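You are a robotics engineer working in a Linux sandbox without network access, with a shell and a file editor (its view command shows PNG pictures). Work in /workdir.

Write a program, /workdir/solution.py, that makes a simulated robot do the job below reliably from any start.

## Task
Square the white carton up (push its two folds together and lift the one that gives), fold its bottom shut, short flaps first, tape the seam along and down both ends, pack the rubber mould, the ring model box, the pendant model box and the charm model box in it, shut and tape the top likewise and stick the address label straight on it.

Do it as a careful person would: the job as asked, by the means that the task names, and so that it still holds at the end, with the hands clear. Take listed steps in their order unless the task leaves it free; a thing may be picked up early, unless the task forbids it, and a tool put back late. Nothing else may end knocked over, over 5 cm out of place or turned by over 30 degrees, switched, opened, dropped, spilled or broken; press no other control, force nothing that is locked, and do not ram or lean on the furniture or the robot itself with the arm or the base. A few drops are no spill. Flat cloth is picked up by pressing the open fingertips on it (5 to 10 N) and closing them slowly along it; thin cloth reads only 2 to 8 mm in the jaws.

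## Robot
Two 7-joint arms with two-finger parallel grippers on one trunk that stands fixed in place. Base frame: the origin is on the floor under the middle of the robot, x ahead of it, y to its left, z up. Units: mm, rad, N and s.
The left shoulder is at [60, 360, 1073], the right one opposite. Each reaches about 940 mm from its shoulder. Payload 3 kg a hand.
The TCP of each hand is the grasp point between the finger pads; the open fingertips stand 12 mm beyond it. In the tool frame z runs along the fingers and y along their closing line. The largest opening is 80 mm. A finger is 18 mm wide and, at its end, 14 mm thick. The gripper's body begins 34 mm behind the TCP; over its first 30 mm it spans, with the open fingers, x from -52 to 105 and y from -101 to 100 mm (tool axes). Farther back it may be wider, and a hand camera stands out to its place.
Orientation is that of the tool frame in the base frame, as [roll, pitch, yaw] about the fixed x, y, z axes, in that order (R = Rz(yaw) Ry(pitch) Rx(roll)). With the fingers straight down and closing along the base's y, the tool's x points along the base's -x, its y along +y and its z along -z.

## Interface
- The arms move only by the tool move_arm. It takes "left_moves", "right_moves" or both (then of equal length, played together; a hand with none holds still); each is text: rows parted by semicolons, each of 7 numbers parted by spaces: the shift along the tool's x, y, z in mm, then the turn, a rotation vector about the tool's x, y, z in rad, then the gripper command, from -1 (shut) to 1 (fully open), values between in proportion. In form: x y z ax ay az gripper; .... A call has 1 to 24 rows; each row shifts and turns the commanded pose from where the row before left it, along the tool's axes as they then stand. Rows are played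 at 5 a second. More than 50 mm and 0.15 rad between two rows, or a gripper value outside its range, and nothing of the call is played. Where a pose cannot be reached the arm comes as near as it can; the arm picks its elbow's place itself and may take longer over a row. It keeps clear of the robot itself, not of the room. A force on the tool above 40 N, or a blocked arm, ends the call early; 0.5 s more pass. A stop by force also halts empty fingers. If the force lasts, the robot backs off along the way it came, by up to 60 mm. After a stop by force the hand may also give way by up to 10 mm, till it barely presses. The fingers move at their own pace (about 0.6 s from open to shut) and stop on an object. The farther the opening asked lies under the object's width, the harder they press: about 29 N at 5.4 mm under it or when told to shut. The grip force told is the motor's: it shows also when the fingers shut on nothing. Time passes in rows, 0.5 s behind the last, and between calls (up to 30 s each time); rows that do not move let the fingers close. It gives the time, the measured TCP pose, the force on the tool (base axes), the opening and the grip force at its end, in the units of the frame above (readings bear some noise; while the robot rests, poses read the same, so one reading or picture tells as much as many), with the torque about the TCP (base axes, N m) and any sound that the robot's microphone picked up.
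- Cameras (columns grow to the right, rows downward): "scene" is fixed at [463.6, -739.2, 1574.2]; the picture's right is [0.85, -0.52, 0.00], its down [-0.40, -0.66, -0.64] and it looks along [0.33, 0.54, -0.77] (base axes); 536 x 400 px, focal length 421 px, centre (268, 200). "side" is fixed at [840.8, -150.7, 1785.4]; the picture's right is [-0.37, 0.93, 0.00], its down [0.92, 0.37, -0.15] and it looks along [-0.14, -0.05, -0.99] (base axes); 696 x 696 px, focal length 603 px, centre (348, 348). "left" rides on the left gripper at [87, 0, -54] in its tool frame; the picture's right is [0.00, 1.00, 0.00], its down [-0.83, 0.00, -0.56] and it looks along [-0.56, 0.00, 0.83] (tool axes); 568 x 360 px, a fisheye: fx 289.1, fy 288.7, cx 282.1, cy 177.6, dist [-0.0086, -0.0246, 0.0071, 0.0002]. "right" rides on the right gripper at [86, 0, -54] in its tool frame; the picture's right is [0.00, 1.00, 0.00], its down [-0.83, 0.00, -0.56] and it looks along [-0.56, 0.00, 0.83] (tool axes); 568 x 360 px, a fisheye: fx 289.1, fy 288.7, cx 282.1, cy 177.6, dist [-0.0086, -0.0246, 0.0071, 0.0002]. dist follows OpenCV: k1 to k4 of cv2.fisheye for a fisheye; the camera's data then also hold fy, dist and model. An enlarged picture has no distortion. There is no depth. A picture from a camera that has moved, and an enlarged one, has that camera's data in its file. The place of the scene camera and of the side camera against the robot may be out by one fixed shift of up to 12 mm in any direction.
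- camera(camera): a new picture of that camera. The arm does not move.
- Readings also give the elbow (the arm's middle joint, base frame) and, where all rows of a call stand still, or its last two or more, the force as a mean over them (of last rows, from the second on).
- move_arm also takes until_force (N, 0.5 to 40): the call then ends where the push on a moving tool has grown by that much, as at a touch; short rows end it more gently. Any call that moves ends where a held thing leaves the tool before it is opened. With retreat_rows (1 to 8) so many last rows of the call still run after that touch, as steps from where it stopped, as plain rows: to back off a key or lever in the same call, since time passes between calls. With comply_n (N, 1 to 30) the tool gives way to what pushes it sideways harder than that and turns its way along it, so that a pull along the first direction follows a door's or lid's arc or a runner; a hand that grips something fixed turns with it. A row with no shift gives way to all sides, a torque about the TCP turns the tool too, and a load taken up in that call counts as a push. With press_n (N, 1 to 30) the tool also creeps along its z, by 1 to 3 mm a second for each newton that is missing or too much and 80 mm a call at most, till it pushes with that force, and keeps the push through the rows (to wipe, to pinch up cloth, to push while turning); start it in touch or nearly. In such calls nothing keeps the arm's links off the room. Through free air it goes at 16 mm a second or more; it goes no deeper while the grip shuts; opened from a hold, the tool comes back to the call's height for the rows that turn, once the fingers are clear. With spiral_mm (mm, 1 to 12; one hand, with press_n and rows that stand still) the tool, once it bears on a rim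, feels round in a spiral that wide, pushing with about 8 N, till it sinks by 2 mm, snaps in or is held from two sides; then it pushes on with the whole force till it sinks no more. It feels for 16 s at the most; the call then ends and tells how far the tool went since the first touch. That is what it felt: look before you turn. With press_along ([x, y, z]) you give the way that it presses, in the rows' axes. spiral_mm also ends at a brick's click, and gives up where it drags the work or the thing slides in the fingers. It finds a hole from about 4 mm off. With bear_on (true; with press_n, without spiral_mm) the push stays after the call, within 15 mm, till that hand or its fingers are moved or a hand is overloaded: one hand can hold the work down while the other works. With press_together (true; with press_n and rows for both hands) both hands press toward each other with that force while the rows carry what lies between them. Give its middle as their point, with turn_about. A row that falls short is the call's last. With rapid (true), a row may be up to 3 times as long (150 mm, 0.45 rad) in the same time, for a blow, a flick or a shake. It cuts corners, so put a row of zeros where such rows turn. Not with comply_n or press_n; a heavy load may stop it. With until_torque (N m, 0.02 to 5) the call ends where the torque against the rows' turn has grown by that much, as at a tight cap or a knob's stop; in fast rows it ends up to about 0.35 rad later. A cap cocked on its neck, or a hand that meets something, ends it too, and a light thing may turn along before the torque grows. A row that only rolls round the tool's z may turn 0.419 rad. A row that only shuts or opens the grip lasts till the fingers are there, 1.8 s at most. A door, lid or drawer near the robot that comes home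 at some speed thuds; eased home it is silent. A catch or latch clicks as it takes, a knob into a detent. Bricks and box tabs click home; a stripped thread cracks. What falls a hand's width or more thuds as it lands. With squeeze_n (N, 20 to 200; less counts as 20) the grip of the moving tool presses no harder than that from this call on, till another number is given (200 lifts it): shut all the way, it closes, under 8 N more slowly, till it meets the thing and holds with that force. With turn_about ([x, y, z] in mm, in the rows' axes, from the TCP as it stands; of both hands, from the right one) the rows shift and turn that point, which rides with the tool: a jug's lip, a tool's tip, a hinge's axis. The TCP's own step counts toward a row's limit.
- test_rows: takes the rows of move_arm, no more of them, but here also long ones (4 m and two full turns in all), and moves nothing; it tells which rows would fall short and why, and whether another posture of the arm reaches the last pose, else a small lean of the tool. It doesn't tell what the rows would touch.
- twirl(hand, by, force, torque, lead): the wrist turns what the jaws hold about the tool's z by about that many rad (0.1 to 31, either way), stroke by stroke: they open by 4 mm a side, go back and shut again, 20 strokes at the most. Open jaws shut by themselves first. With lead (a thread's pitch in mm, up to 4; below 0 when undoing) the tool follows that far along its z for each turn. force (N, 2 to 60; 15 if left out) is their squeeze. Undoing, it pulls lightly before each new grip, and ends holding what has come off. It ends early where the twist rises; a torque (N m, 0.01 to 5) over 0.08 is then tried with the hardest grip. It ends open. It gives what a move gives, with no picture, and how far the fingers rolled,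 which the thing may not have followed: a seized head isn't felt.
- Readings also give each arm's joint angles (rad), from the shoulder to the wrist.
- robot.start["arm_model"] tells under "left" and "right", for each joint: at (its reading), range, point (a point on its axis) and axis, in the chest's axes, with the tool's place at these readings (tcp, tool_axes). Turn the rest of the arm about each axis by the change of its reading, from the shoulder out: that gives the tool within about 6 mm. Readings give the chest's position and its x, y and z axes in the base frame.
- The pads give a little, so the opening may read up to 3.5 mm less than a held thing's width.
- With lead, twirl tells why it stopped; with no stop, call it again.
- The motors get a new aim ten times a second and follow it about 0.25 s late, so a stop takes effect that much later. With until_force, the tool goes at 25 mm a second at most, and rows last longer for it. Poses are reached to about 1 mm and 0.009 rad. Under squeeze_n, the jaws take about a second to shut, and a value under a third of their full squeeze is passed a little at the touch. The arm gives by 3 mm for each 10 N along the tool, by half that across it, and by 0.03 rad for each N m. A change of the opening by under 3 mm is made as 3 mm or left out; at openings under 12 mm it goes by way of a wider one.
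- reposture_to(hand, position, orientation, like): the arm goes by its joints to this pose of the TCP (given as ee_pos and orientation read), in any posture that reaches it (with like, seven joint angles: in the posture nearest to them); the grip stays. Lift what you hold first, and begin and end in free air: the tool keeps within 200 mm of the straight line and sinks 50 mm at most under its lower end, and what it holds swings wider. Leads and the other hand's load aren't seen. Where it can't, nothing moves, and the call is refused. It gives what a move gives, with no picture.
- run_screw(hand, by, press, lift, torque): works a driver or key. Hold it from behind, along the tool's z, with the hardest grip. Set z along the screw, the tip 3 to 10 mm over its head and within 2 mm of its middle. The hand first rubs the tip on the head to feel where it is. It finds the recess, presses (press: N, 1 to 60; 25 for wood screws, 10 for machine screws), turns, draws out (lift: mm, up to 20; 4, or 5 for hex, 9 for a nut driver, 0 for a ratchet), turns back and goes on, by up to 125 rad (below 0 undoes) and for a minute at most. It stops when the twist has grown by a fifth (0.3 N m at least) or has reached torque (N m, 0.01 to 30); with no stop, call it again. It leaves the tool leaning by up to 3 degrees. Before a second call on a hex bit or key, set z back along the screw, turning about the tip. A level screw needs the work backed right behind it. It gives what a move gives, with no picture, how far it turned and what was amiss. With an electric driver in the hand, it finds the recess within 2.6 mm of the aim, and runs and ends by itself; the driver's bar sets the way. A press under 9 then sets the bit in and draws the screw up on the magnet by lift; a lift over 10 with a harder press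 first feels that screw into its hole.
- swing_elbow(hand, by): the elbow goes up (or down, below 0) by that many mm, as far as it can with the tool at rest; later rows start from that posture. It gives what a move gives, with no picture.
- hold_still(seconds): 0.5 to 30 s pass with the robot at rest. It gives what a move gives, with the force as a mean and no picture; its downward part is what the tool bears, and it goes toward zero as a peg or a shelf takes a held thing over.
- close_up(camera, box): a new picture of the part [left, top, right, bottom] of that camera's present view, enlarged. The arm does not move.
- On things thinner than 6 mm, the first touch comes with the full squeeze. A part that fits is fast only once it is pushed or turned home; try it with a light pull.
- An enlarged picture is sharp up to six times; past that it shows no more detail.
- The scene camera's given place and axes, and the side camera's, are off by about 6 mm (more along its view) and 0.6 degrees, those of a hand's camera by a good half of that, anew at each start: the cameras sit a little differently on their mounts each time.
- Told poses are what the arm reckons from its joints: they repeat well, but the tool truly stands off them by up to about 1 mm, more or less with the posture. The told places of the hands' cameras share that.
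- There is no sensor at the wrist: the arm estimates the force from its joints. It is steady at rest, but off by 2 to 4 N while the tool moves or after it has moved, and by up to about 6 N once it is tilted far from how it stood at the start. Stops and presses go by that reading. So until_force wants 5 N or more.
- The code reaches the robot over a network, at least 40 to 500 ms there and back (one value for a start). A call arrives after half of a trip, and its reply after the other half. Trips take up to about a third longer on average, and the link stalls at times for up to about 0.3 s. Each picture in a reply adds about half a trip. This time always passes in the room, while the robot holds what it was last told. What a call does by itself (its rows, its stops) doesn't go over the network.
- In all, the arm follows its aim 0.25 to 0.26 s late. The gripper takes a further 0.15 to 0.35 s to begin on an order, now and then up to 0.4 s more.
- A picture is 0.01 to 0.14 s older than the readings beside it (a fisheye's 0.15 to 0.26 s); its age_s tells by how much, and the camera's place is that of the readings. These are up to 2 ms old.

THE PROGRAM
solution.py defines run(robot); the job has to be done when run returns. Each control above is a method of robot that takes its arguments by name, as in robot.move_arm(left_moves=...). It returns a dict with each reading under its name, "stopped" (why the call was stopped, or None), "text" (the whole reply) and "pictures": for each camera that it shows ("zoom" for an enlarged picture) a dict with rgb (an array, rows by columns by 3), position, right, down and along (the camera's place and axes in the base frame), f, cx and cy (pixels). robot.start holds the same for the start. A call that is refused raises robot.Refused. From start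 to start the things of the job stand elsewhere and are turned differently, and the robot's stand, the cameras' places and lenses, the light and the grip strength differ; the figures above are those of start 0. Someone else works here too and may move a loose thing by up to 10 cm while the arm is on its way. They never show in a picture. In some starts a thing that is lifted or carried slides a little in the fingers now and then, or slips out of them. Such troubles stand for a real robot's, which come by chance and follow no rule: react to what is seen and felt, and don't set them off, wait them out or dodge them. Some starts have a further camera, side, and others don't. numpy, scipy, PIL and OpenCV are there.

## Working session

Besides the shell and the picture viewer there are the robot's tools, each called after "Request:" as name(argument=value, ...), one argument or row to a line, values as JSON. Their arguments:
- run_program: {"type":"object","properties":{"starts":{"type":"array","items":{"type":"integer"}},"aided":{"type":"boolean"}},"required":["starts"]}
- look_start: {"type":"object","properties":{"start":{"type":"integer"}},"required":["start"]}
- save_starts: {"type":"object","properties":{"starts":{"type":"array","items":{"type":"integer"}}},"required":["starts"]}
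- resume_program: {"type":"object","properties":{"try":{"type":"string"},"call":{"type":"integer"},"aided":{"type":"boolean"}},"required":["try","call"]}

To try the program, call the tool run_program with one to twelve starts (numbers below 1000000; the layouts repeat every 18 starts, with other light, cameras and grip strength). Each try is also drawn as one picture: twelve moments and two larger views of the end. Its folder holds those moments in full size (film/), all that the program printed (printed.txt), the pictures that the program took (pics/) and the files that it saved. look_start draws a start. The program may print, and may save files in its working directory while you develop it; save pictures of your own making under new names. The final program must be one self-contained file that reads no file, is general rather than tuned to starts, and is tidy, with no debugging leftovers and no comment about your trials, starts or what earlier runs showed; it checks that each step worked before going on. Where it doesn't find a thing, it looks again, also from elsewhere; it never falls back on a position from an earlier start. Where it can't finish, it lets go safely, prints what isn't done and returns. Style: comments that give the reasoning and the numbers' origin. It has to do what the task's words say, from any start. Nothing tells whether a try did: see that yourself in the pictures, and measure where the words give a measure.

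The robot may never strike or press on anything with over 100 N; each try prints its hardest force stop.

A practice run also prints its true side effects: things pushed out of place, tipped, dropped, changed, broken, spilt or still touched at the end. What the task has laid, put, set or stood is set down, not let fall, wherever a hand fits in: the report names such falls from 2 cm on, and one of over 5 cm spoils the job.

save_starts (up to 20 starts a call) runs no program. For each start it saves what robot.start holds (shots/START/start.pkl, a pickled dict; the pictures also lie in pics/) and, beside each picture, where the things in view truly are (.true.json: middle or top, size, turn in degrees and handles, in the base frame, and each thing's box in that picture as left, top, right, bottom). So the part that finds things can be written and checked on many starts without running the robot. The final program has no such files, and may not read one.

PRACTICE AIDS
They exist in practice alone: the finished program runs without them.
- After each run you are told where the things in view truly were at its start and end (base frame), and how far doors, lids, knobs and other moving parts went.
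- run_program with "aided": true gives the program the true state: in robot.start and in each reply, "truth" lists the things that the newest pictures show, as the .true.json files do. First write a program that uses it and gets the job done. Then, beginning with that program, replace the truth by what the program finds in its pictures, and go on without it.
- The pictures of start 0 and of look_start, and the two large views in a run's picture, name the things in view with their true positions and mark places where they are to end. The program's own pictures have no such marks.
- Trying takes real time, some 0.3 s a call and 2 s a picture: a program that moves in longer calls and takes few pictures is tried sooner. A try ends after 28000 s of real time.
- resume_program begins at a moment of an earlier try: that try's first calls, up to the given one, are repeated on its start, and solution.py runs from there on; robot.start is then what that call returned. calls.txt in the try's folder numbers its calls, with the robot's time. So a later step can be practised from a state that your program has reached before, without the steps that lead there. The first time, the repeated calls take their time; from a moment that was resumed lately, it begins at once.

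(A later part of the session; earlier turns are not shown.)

Request:
run_program(
  starts=[100,101,102,103,104,105,106,107],
)

```text
start 100: the program ran to its end; ended at 1733 s after 941 calls; force stops 0; side effects: none; picture: runs/107_start100/film.png
truly, at the start (base frame, mm): white carton middle [652.0, -209.0, 742.0], turned -97.0 degrees; rubber mould middle [643.0, 147.0, 750.0], turned 69.0 degrees; white carton inside top [610.0, -204.0, 818.0], turned -97.0 degrees; ring model box middle [468.0, -210.0, 758.0], turned 70.0 degrees; pendant model box middle [528.0, 21.0, 755.0], turned -179.0 degrees; charm model box middle [401.0, -49.0, 755.0], turned 125.0 degrees; address label middle [665.0, -14.0, 815.0], turned -71.0 degrees; white carton back bottom flap middle [548.0, -347.0, 751.0], turned to 0.0 degrees (shut 90.0, open 0.0); white carton front bottom flap middle [566.0, -199.0, 742.0], turned to 0.0 degrees (shut 90.0, open 0.0); white carton left bottom flap middle [573.0, -169.0, 748.0], turned to 0.0 degrees (shut 90.0, open 0.0); label feeder middle [690.0, -6.0, 777.0], turned -71.0 degrees; white carton right bottom flap middle [549.0, -378.0, 744.0], turned to -0.0 degrees (shut 90.0, open 0.0); white carton back wall middle [634.0, -358.0, 751.0], turned to 178.0 degrees (shut 90.0, open 0.0); white carton left wall middle [655.0, -179.0, 748.0], turned to 2.0 degrees (shut 90.0, open 0.0); white carton right wall middle [631.0, -388.0, 744.0], turned to 2.0 degrees (shut 90.0, open 0.0); white carton back top flap middle [720.0, -368.0, 751.0], turned to 0.0 degrees (shut 90.0, open 0.0)
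truly, at the end (base frame, mm): white carton middle [602.0, -318.0, 790.0], turned -179.0 degrees; rubber mould middle [600.0, -200.0, 754.0], turned -178.0 degrees; white carton inside top [600.0, -241.0, 748.0], turned -179.0 degrees; ring model box middle [598.0, -285.0, 762.0], turned -88.0 degrees; pendant model box middle [596.0, -204.0, 779.0], turned 91.0 degrees; charm model box middle [598.0, -280.0, 795.0], turned 91.0 degrees; address label middle [600.0, -205.0, 840.0], turned -89.0 degrees
truly, parts that move: white carton back bottom flap turns from 90 (shut) to 0 (open) degrees: 0 at the start, -1.5 to 90.3 on the way, 90 at the end; white carton front bottom flap turns from 90 (shut) to 0 (open) degrees: 0 at the start, -1.6 to 90.3 on the way, 90 at the end; white carton left bottom flap turns from 90 (shut) to 0 (open) degrees: 0 at the start, 0 to 111.4 on the way, 89.7 at the end; white carton right bottom flap turns from 90 (shut) to 0 (open) degrees: -0 at the start, -0 to 107 on the way, 89.7 at the end; white carton back wall turns from 90 (shut) to 0 (open) degrees: 178 at the start, 81 to 178 on the way, 91.1 at the end; white carton left wall turns from 90 (shut) to 0 (open) degrees: 2 at the start, 2 to 99 on the way, 88.9 at the end; white carton right wall turns from 90 (shut) to 0 (open) degrees: 2 at the start, 2 to 99 on the way, 88.9 at the end; white carton back top flap turns from 90 (shut) to 0 (open) degrees: 0 at the start, -1.5 to 90.3 on the way, 90.2 at the end
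Done.

start 101: the program ran to its end; ended at 1513 s after 860 calls; force stops 0; side effects: none; picture: runs/107_start101/film.png
truly, at the start (base frame, mm): white carton middle [552.0, -180.0, 742.0], turned -96.0 degrees; rubber mould middle [607.0, -11.0, 750.0], turned 109.0 degrees; white carton inside top [510.0, -176.0, 818.0], turned -96.0 degrees; ring model box middle [544.0, 78.0, 758.0], turned -142.0 degrees; pendant model box middle [510.0, 238.0, 755.0], turned -22.0 degrees; charm model box middle [652.0, 116.0, 755.0], turned -1.0 degrees; address label middle [777.0, 49.0, 815.0], turned -83.0 degrees; white carton back bottom flap middle [450.0, -320.0, 751.0], turned to 0.0 degrees (shut 90.0, open 0.0); white carton front bottom flap middle [466.0, -171.0, 742.0], turned to 0.0 degrees (shut 90.0, open 0.0); white carton left bottom flap middle [473.0, -142.0, 748.0], turned to 0.0 degrees (shut 90.0, open 0.0); white carton back wall middle [536.0, -329.0, 751.0], turned to 178.0 degrees (shut 90.0, open 0.0); white carton left wall middle [555.0, -150.0, 748.0], turned to 2.0 degrees (shut 90.0, open 0.0); white carton back top flap middle [622.0, -338.0, 751.0], turned to 0.0 degrees (shut 90.0, open 0.0); white carton front top flap middle [638.0, -189.0, 742.0], turned to 0.0 degrees (shut 90.0, open 0.0); white carton left top flap middle [637.0, -159.0, 748.0], turned to 0.0 degrees (shut 90.0, open 0.0); label feeder middle [803.0, 52.0, 777.0], turned -83.0 degrees
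truly, at the end (base frame, mm): white carton middle [631.0, -218.0, 790.0], turned 121.0 degrees; rubber mould middle [733.0, -157.0, 754.0], turned -59.0 degrees; white carton inside top [697.0, -179.0, 748.0], turned 121.0 degrees; ring model box middle [659.0, -199.0, 762.0], turned 31.0 degrees; pendant model box middle [725.0, -158.0, 779.0], turned -150.0 degrees; charm model box middle [663.0, -198.0, 795.0], turned -148.0 degrees; address label middle [724.0, -158.0, 840.0], turned -149.0 degrees
truly, parts that move: white carton back bottom flap turns from 90 (shut) to 0 (open) degrees: 0 at the start, -1.5 to 90.3 on the way, 89.9 at the end; white carton front bottom flap turns from 90 (shut) to 0 (open) degrees: 0 at the start, -1.8 to 90.3 on the way, 89.9 at the end; white carton left bottom flap turns from 90 (shut) to 0 (open) degrees: 0 at the start, 0 to 108.7 on the way, 89.7 at the end; white carton back wall turns from 90 (shut) to 0 (open) degrees: 178 at the start, 81.4 to 178 on the way, 91 at the end; white carton left wall turns from 90 (shut) to 0 (open) degrees: 2 at the start, 2 to 98.6 on the way, 89 at the end; white carton back top flap turns from 90 (shut) to 0 (open) degrees: 0 at the start, -1.7 to 90.3 on the way, 90.2 at the end; white carton front top flap turns from 90 (shut) to 0 (open) degrees: 0 at the start, -1.3 to 90.3 on the way, 90.2 at the end; white carton left top flap turns from 90 (shut) to 0 (open) degrees: 0 at the start, -0.3 to 105.6 on the way, 89.9 at the end
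Done.

start 102: the program ran to its end; ended at 1959 s after 1076 calls; force stops 0; side effects: none; picture: runs/107_start102/film.png
truly, at the start (base frame, mm): white carton middle [692.0, -215.0, 742.0], turned -100.0 degrees; rubber mould middle [679.0, 213.0, 750.0], turned -100.0 degrees; white carton inside top [651.0, -208.0, 818.0], turned -100.0 degrees; ring model box middle [583.0, 108.0, 758.0], turned -157.0 degrees; pendant model box middle [572.0, 256.0, 755.0], turned 173.0 degrees; charm model box middle [625.0, -21.0, 755.0], turned -6.0 degrees; address label middle [688.0, 95.0, 815.0], turned -96.0 degrees; white carton left bottom flap middle [616.0, -172.0, 748.0], turned to 0.0 degrees (shut 90.0, open 0.0); white carton front bottom flap middle [607.0, -201.0, 742.0], turned to 0.0 degrees (shut 90.0, open 0.0); white carton back bottom flap middle [581.0, -348.0, 751.0], turned to 0.0 degrees (shut 90.0, open 0.0); white carton left wall middle [698.0, -186.0, 748.0], turned to 2.0 degrees (shut 90.0, open 0.0); white carton right bottom flap middle [580.0, -378.0, 744.0], turned to -0.0 degrees (shut 90.0, open 0.0); white carton back wall middle [666.0, -363.0, 751.0], turned to 178.0 degrees (shut 90.0, open 0.0); label feeder middle [714.0, 93.0, 777.0], turned -96.0 degrees; white carton right wall middle [661.0, -393.0, 744.0], turned to 2.0 degrees (shut 90.0, open 0.0); white carton left top flap middle [779.0, -200.0, 748.0], turned to 0.0 degrees (shut 90.0, open 0.0)
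truly, at the end (base frame, mm): white carton middle [594.0, -256.0, 790.0], turned 168.0 degrees; rubber mould middle [618.0, -141.0, 754.0], turned -11.0 degrees; white carton inside top [609.0, -181.0, 748.0], turned 168.0 degrees; charm model box middle [601.0, -227.0, 795.0], turned 169.0 degrees; address label middle [619.0, -146.0, 840.0], turned -101.0 degrees
truly, parts that move: white carton left bottom flap turns from 90 (shut) to 0 (open) degrees: 0 at the start, 0 to 106.7 on the way, 89.7 at the end; white carton front bottom flap turns from 90 (shut) to 0 (open) degrees: 0 at the start, -16.6 to 90.3 on the way, 90 at the end; white carton back bottom flap turns from 90 (shut) to 0 (open) degrees: 0 at the start, -15.5 to 90.3 on the way, 90 at the end; white carton left wall turns from 90 (shut) to 0 (open) degrees: 2 at the start, 2 to 99 on the way, 88.9 at the end; white carton right bottom flap turns from 90 (shut) to 0 (open) degrees: -0 at the start, -0 to 108.1 on the way, 89.7 at the end; white carton back wall turns from 90 (shut) to 0 (open) degrees: 178 at the start, 81 to 178 on the way, 91.1 at the end; white carton right wall turns from 90 (shut) to 0 (open) degrees: 2 at the start, 2 to 99 on the way, 88.9 at the end; white carton left top flap turns from 90 (shut) to 0 (open) degrees: 0 at the start, -1.8 to 106.1 on the way, 89.8 at the end
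Trouble: stopped in row 5 (left hand): the held thing left the tool; the commanded pose is now the measured one
Trouble: stopped in row 5 (left hand): the held thing left the tool; the commanded pose is now the measured one
Trouble: stopped in row 4 (left hand): the held thing left the tool; the commanded pose is now the measured one
Done.

start 103: the program ran to its end; ended at 870 s after 474 calls; force stops 0; side effects: none; picture: runs/107_start103/film.png
truly, at the start (base frame, mm): white carton middle [541.0, -111.0, 742.0], turned -96.0 degrees; rubber mould middle [510.0, 80.0, 750.0], turned 19.0 degrees; white carton inside top [500.0, -107.0, 818.0], turned -96.0 degrees; ring model box middle [417.0, 76.0, 758.0], turned 2.0 degrees; pendant model box middle [506.0, 281.0, 755.0], turned 59.0 degrees; charm model box middle [623.0, 258.0, 755.0], turned -105.0 degrees; address label middle [719.0, 113.0, 815.0], turned -61.0 degrees; white carton left wall middle [544.0, -81.0, 748.0], turned to 2.0 degrees (shut 90.0, open 0.0); white carton back wall middle [526.0, -261.0, 751.0], turned to 178.0 degrees (shut 90.0, open 0.0); white carton left bottom flap middle [462.0, -73.0, 748.0], turned to 0.0 degrees (shut 90.0, open 0.0); white carton front bottom flap middle [456.0, -103.0, 742.0], turned to 0.0 degrees (shut 90.0, open 0.0); white carton back bottom flap middle [440.0, -252.0, 751.0], turned to 0.0 degrees (shut 90.0, open 0.0); white carton left top flap middle [626.0, -90.0, 748.0], turned to 0.0 degrees (shut 90.0, open 0.0); white carton front top flap middle [627.0, -120.0, 742.0], turned to 0.0 degrees (shut 90.0, open 0.0); white carton back top flap middle [612.0, -269.0, 751.0], turned to 0.0 degrees (shut 90.0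, open 0.0); white carton right wall middle [523.0, -291.0, 744.0], turned to 2.0 degrees (shut 90.0, open 0.0)
truly, at the end (base frame, mm): white carton middle [576.0, -177.0, 864.0], turned -2.0 degrees; rubber mould middle [640.0, 370.0, 750.0], turned 19.0 degrees; white carton inside top [579.0, -100.0, 906.0], turned -2.0 degrees; ring model box middle [742.0, 288.0, 758.0], turned -43.0 degrees; pendant model box middle [506.0, 281.0, 755.0], turned 59.0 degrees; charm model box middle [623.0, 258.0, 755.0], turned -105.0 degrees; address label middle [719.0, 113.0, 815.0], turned -61.0 degrees
truly, parts that move: white carton left wall turns from 90 (shut) to 0 (open) degrees: 2 at the start, 2 to 98.5 on the way, 88.6 at the end; white carton back wall turns from 90 (shut) to 0 (open) degrees: 178 at the start, 81.5 to 178 on the way, 91.4 at the end; white carton left bottom flap turns from 90 (shut) to 0 (open) degrees: 0 at the start, 0 to 110 on the way, 87.7 at the end; white carton front bottom flap turns from 90 (shut) to 0 (open) degrees: 0 at the start, -1.5 to 90.3 on the way, 44.9 at the end; white carton back bottom flap turns from 90 (shut) to 0 (open) degrees: 0 at the start, -1.5 to 90.3 on the way, 38 at the end; white carton left top flap turns from 90 (shut) to 0 (open) degrees: 0 at the start, 0 to 0 on the way, 0 at the end; white carton front top flap turns from 90 (shut) to 0 (open) degrees: 0 at the start, 0 to 5.5 on the way, 2 at the end; white carton back top flap turns from 90 (shut) to 0 (open) degrees: 0 at the start, -0.4 to 1.2 on the way, 0.3 at the end
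Trouble: stopped (right hand): the held thing left the tool; the commanded pose is now the measured one
Trouble: the right arm cannot reach its work
Trouble: the right arm cannot reach its work
Trouble: the right arm cannot reach its work
Trouble: the right arm cannot reach its work
Trouble: the right arm cannot reach its work
Trouble: the right arm cannot reach its work
Trouble: the right arm cannot reach its work
Not done: tape the bottom; turn the carton over; pack the rubber mould; pack the ring model box; pack the pendant model box; pack the charm model box; fold the top shut; tape the top; stick the label on

start 104: the program ran to its end; ended at 2540 s after 1476 calls; force stops 0; side effects: none; picture: runs/107_start104/film.png
truly, at the start (base frame, mm): white carton middle [534.0, -145.0, 742.0], turned -23.0 degrees; rubber mould middle [559.0, 93.0, 750.0], turned 115.0 degrees; white carton inside top [518.0, -184.0, 818.0], turned -23.0 degrees; ring model box middle [446.0, 104.0, 758.0], turned 145.0 degrees; pendant model box middle [629.0, 267.0, 755.0], turned -126.0 degrees; charm model box middle [509.0, 232.0, 755.0], turned 178.0 degrees; address label middle [728.0, 75.0, 815.0], turned -103.0 degrees; white carton back bottom flap middle [638.0, -284.0, 751.0], turned to 0.0 degrees (shut 90.0, open 0.0); white carton front bottom flap middle [500.0, -224.0, 742.0], turned to 0.0 degrees (shut 90.0, open 0.0); white carton back wall middle [672.0, -204.0, 751.0], turned to 178.0 degrees (shut 90.0, open 0.0); white carton left bottom flap middle [474.0, -209.0, 748.0], turned to 0.0 degrees (shut 90.0, open 0.0); white carton left wall middle [507.0, -133.0, 748.0], turned to 2.0 degrees (shut 90.0, open 0.0); white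 carton back top flap middle [706.0, -125.0, 751.0], turned to 0.0 degrees (shut 90.0, open 0.0); carton leaflet middle [913.0, -317.0, 873.0], turned -90.0 degrees; white carton front top flap middle [568.0, -66.0, 742.0], turned to 0.0 degrees (shut 90.0, open 0.0); red tape gun middle [603.0, -606.0, 769.0], turned 23.0 degrees
truly, at the end (base frame, mm): white carton middle [577.0, -214.0, 790.0], turned 150.0 degrees; rubber mould middle [634.0, -107.0, 758.0], turned 60.0 degrees; white carton inside top [615.0, -148.0, 748.0], turned 150.0 degrees; ring model box middle [591.0, -184.0, 762.0], turned -26.0 degrees; pendant model box middle [439.0, -6.0, 764.0], turned -73.0 degrees; charm model box middle [509.0, 232.0, 755.0], turned 178.0 degrees; address label middle [728.0, 75.0, 815.0], turned -103.0 degrees
truly, parts that move: white carton back bottom flap turns from 90 (shut) to 0 (open) degrees: 0 at the start, -1.5 to 90.3 on the way, 89.9 at the end; white carton front bottom flap turns from 90 (shut) to 0 (open) degrees: 0 at the start, -2 to 90.3 on the way, 89.9 at the end; white carton back wall turns from 90 (shut) to 0 (open) degrees: 178 at the start, 82.2 to 178 on the way, 91.6 at the end; white carton left bottom flap turns from 90 (shut) to 0 (open) degrees: 0 at the start, 0 to 108.6 on the way, 89.7 at the end; white carton left wall turns from 90 (shut) to 0 (open) degrees: 2 at the start, 2 to 97.8 on the way, 88.4 at the end; white carton back top flap turns from 90 (shut) to 0 (open) degrees: 0 at the start, -1.5 to 1 on the way, -1.3 at the end; white carton front top flap turns from 90 (shut) to 0 (open) degrees: 0 at the start, -2.8 to 5.2 on the way, -1.2 at the end; white carton left top flap turns from 90 (shut) to 0 (open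) degrees: 0 at the start, -0.3 to 0 on the way, -0.3 at the end
Trouble: stopped in row 6 (right hand): the held thing left the tool; the commanded pose is now the measured one
Trouble: the hand does not fit in
Trouble: the hand does not fit in
Trouble: the hand does not fit in
Trouble: stopped (right hand): the held thing left the tool; the commanded pose is now the measured one
Trouble: the hand does not fit in
Trouble: the hand does not fit in
Trouble: the hand does not fit in
Not done: pack the pendant model box; pack the charm model box; fold the top shut; tape the top; stick the label on

start 105: the program ran to its end; ended at 1756 s after 937 calls; force stops 0; side effects: none; picture: runs/107_start105/film.png
truly, at the start (base frame, mm): white carton middle [738.0, -282.0, 742.0], turned -111.0 degrees; rubber mould middle [702.0, -53.0, 750.0], turned -41.0 degrees; white carton inside top [699.0, -267.0, 818.0], turned -111.0 degrees; ring model box middle [623.0, 54.0, 758.0], turned 133.0 degrees; pendant model box middle [736.0, 78.0, 755.0], turned 118.0 degrees; charm model box middle [681.0, 209.0, 755.0], turned -141.0 degrees; address label middle [856.0, 33.0, 815.0], turned -87.0 degrees; label feeder middle [882.0, 34.0, 777.0], turned -87.0 degrees; white carton front bottom flap middle [658.0, -251.0, 742.0], turned to 0.0 degrees (shut 90.0, open 0.0); white carton left bottom flap middle [672.0, -225.0, 748.0], turned to 0.0 degrees (shut 90.0, open 0.0); white carton back bottom flap middle [604.0, -391.0, 751.0], turned to 0.0 degrees (shut 90.0, open 0.0); white carton right bottom flap middle [597.0, -421.0, 744.0], turned to -0.0 degrees (shut 90.0, open 0.0); white carton left wall middle [749.0, -254.0, 748.0],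 turned to 2.0 degrees (shut 90.0, open 0.0); white carton back wall middle [685.0, -422.0, 751.0], turned to 178.0 degrees (shut 90.0, open 0.0); white carton right wall middle [674.0, -451.0, 744.0], turned to 2.0 degrees (shut 90.0, open 0.0)
truly, at the end (base frame, mm): white carton middle [627.0, -236.0, 790.0], turned 120.0 degrees; rubber mould middle [728.0, -178.0, 754.0], turned 120.0 degrees; white carton inside top [694.0, -198.0, 748.0], turned 120.0 degrees; ring model box middle [653.0, -219.0, 762.0], turned -60.0 degrees; pendant model box middle [724.0, -180.0, 779.0], turned 31.0 degrees; charm model box middle [658.0, -216.0, 795.0], turned 30.0 degrees; address label middle [721.0, -179.0, 840.0], turned -150.0 degrees
truly, parts that move: white carton front bottom flap turns from 90 (shut) to 0 (open) degrees: 0 at the start, -1.8 to 90.3 on the way, 89.9 at the end; white carton left bottom flap turns from 90 (shut) to 0 (open) degrees: 0 at the start, 0 to 107.7 on the way, 89.7 at the end; white carton back bottom flap turns from 90 (shut) to 0 (open) degrees: 0 at the start, -1.5 to 90.3 on the way, 89.9 at the end; white carton right bottom flap turns from 90 (shut) to 0 (open) degrees: -0 at the start, -0 to 105.4 on the way, 89.7 at the end; white carton left wall turns from 90 (shut) to 0 (open) degrees: 2 at the start, 2 to 97.6 on the way, 88.9 at the end; white carton back wall turns from 90 (shut) to 0 (open) degrees: 178 at the start, 82.4 to 178 on the way, 91.1 at the end; white carton right wall turns from 90 (shut) to 0 (open) degrees: 2 at the start, 2 to 97.6 on the way, 88.9 at the end; white carton left top flap turns from 90 (shut) to 0 (open) degrees: 0 at the start, 0 to 107.6 on the way, 89.9 at the end
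Done.

start 106: the program ran to its end; ended at 1830 s after 880 calls; force stops 0; side effects: none; picture: runs/107_start106/film.png
truly, at the start (base frame, mm): white carton middle [653.0, -147.0, 742.0], turned -98.0 degrees; rubber mould middle [626.0, 67.0, 750.0], turned -31.0 degrees; white carton inside top [611.0, -141.0, 818.0], turned -98.0 degrees; ring model box middle [531.0, 50.0, 758.0], turned -2.0 degrees; pendant model box middle [579.0, 242.0, 755.0], turned 57.0 degrees; charm model box middle [487.0, 177.0, 755.0], turned 126.0 degrees; address label middle [744.0, 157.0, 815.0], turned -95.0 degrees; white carton back bottom flap middle [546.0, -284.0, 751.0], turned to 0.0 degrees (shut 90.0, open 0.0); white carton back wall middle [632.0, -296.0, 751.0], turned to 178.0 degrees (shut 90.0, open 0.0); label feeder middle [770.0, 155.0, 777.0], turned -95.0 degrees; white carton back top flap middle [717.0, -308.0, 751.0], turned to 0.0 degrees (shut 90.0, open 0.0); white carton front bottom flap middle [568.0, -135.0, 742.0], turned to 0.0 degrees (shut 90.0, open 0.0); white carton left bottom flap middle [576.0, -106.0, 748.0], turned to 0.0 degrees (shut 90.0, open 0.0); white carton left wall middle [657.0, -118.0, 748.0], turned to 2.0 degrees (shut 90.0, open 0.0); white carton front top flap middle [739.0, -160.0, 742.0], turned to 0.0 degrees (shut 90.0, open 0.0); white carton left top flap middle [739.0, -129.0, 748.0], turned to 0.0 degrees (shut 90.0, open 0.0)
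truly, at the end (base frame, mm): white carton middle [596.0, -183.0, 790.0], turned 145.0 degrees; rubber mould middle [665.0, -86.0, 754.0], turned 144.0 degrees; white carton inside top [641.0, -120.0, 748.0], turned 145.0 degrees; ring model box middle [613.0, -151.0, 762.0], turned 145.0 degrees; pendant model box middle [657.0, -93.0, 779.0], turned -126.0 degrees; charm model box middle [615.0, -148.0, 795.0], turned -125.0 degrees; address label middle [657.0, -89.0, 840.0], turned -125.0 degrees
truly, parts that move: white carton back bottom flap turns from 90 (shut) to 0 (open) degrees: 0 at the start, -1.5 to 90.3 on the way, 89.9 at the end; white carton back wall turns from 90 (shut) to 0 (open) degrees: 178 at the start, 82.4 to 178 on the way, 91.2 at the end; white carton back top flap turns from 90 (shut) to 0 (open) degrees: 0 at the start, -1.6 to 90.3 on the way, 90.2 at the end; white carton front bottom flap turns from 90 (shut) to 0 (open) degrees: 0 at the start, -1.9 to 90.3 on the way, 89.9 at the end; white carton left bottom flap turns from 90 (shut) to 0 (open) degrees: 0 at the start, 0 to 109.8 on the way, 89.7 at the end; white carton left wall turns from 90 (shut) to 0 (open) degrees: 2 at the start, 2 to 97.6 on the way, 88.8 at the end; white carton front top flap turns from 90 (shut) to 0 (open) degrees: 0 at the start, -1.5 to 90.3 on the way, 90.2 at the end; white carton left top flap turns from 90 (shut) to 0 (open) degrees: 0 at the start, 0 to 106.5 on the way, 89.9 at the end
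Done.

start 107: the program ran to its end; ended at 1914 s after 1118 calls; force stops 0; side effects: none; picture: runs/107_start107/film.png
truly, at the start (base frame, mm): white carton middle [654.0, -116.0, 742.0], turned -85.0 degrees; rubber mould middle [621.0, 177.0, 750.0], turned -73.0 degrees; white carton inside top [612.0, -120.0, 818.0], turned -85.0 degrees; ring model box middle [472.0, 141.0, 758.0], turned -6.0 degrees; pendant model box middle [503.0, 363.0, 755.0], turned 83.0 degrees; charm model box middle [642.0, 387.0, 755.0], turned 125.0 degrees; address label middle [775.0, 150.0, 815.0], turned -86.0 degrees; white carton left wall middle [651.0, -86.0, 748.0], turned to 2.0 degrees (shut 90.0, open 0.0); white carton left bottom flap middle [569.0, -94.0, 748.0], turned to 0.0 degrees (shut 90.0, open 0.0); white carton front bottom flap middle [568.0, -124.0, 742.0], turned to 0.0 degrees (shut 90.0, open 0.0); white carton back wall middle [668.0, -265.0, 751.0], turned to 178.0 degrees (shut 90.0, open 0.0); white carton back bottom flap middle [582.0, -273.0, 751.0], turned to 0.0 degrees (shut 90.0, open 0.0); white carton left top flap middle [733.0, -78.0, 748.0], turned to 0.0 degrees (shut 90.0, open 0.0); white carton front top flap middle [740.0, -108.0, 742.0], turned to 0.0 degrees (shut 90.0, open 0.0); label feeder middle [801.0, 152.0, 777.0], turned -86.0 degrees; white carton right wall middle [671.0, -296.0, 744.0], turned to 2.0 degrees (shut 90.0, open 0.0)
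truly, at the end (base frame, mm): white carton middle [632.0, -180.0, 790.0], turned 121.0 degrees; rubber mould middle [733.0, -124.0, 754.0], turned 121.0 degrees; white carton inside top [698.0, -140.0, 748.0], turned 121.0 degrees; ring model box middle [660.0, -162.0, 762.0], turned -59.0 degrees; pendant model box middle [727.0, -121.0, 779.0], turned -149.0 degrees; charm model box middle [664.0, -160.0, 795.0], turned 31.0 degrees; address label middle [727.0, -122.0, 840.0], turned -150.0 degrees
truly, parts that move: white carton left wall turns from 90 (shut) to 0 (open) degrees: 2 at the start, 2 to 98.8 on the way, 88.9 at the end; white carton left bottom flap turns from 90 (shut) to 0 (open) degrees: 0 at the start, 0 to 107.8 on the way, 89.7 at the end; white carton front bottom flap turns from 90 (shut) to 0 (open) degrees: 0 at the start, -16.2 to 90.3 on the way, 90 at the end; white carton back wall turns from 90 (shut) to 0 (open) degrees: 178 at the start, 81.2 to 178 on the way, 91.1 at the end; white carton back bottom flap turns from 90 (shut) to 0 (open) degrees: 0 at the start, -15.8 to 90.3 on the way, 90 at the end; white carton left top flap turns from 90 (shut) to 0 (open) degrees: 0 at the start, -0.1 to 106.8 on the way, 89.9 at the end; white carton front top flap turns from 90 (shut) to 0 (open) degrees: 0 at the start, -4 to 90.3 on the way, 90.2 at the end; white carton right wall turns from 90 (shut) to 0 (open) degrees: 2 at the start, 2 to 98.8 on the way, 88.9 at the end
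Trouble: stopped in row 6 (right hand): the held thing left the tool; the commanded pose is now the measured one
Trouble: stopped in row 4 (right hand): the held thing left the tool; the commanded pose is now the measured one
Done.
```

```bash
cd /workdir; for d in runs/107_*; do echo "# $d"; cut -c1-160 $d/printed.txt; done; ls runs/107_start100 runs/107_start100/film; ls runs/107_start100/pics | tail -4
```

```text
# runs/107_start100
Done.
# runs/107_start101
Done.
# runs/107_start102
Trouble: stopped in row 5 (left hand): the held thing left the tool; the commanded pose is now the measured one
Trouble: stopped in row 5 (left hand): the held thing left the tool; the commanded pose is now the measured one
Trouble: stopped in row 4 (left hand): the held thing left the tool; the commanded pose is now the measured one
Done.
# runs/107_start103
Trouble: stopped (right hand): the held thing left the tool; the commanded pose is now the measured one
Trouble: the right arm cannot reach its work
Trouble: the right arm cannot reach its work
Trouble: the right arm cannot reach its work
Trouble: the right arm cannot reach its work
Trouble: the right arm cannot reach its work
Trouble: the right arm cannot reach its work
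Trouble: the right arm cannot reach its work
Not done: tape the bottom; turn the carton over; pack the rubber mould; pack the ring model box; pack the pendant model box; pack the charm model box; fold the 
# runs/107_start104
Trouble: stopped in row 6 (right hand): the held thing left the tool; the commanded pose is now the measured one
Trouble: the hand does not fit in
Trouble: the hand does not fit in
Trouble: the hand does not fit in
Trouble: stopped (right hand): the held thing left the tool; the commanded pose is now the measured one
Trouble: the hand does not fit in
Trouble: the hand does not fit in
Trouble: the hand does not fit in
Not done: pack the pendant model box; pack the charm model box; fold the top shut; tape the top; stick the label on
# runs/107_start105
Done.
# runs/107_start106
Done.
# runs/107_start107
Trouble: stopped in row 6 (right hand): the held thing left the tool; the commanded pose is now the measured one
Trouble: stopped in row 4 (right hand): the held thing left the tool; the commanded pose is now the measured one
Done.
runs/107_start100:
calls.txt
film
film.png
pics
printed.txt
solution.py

runs/107_start100/film:
00_0s.png
01_35s.png
02_119s.png
03_175s.png
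04_247s.png
05_411s.png
06_585s.png
07_895s.png
08_1058s.png
09_1238s.png
10_1525s.png
11_1733s.png
948_right.json
948_right.png
996_right.json
996_right.png
```

```bash
cd /workdir && ls && ls tries 2>/dev/null | tail -12
```

```text
__pycache__
bak
dev
pics
runs
shots
solution.py
src
start0
tmp
```

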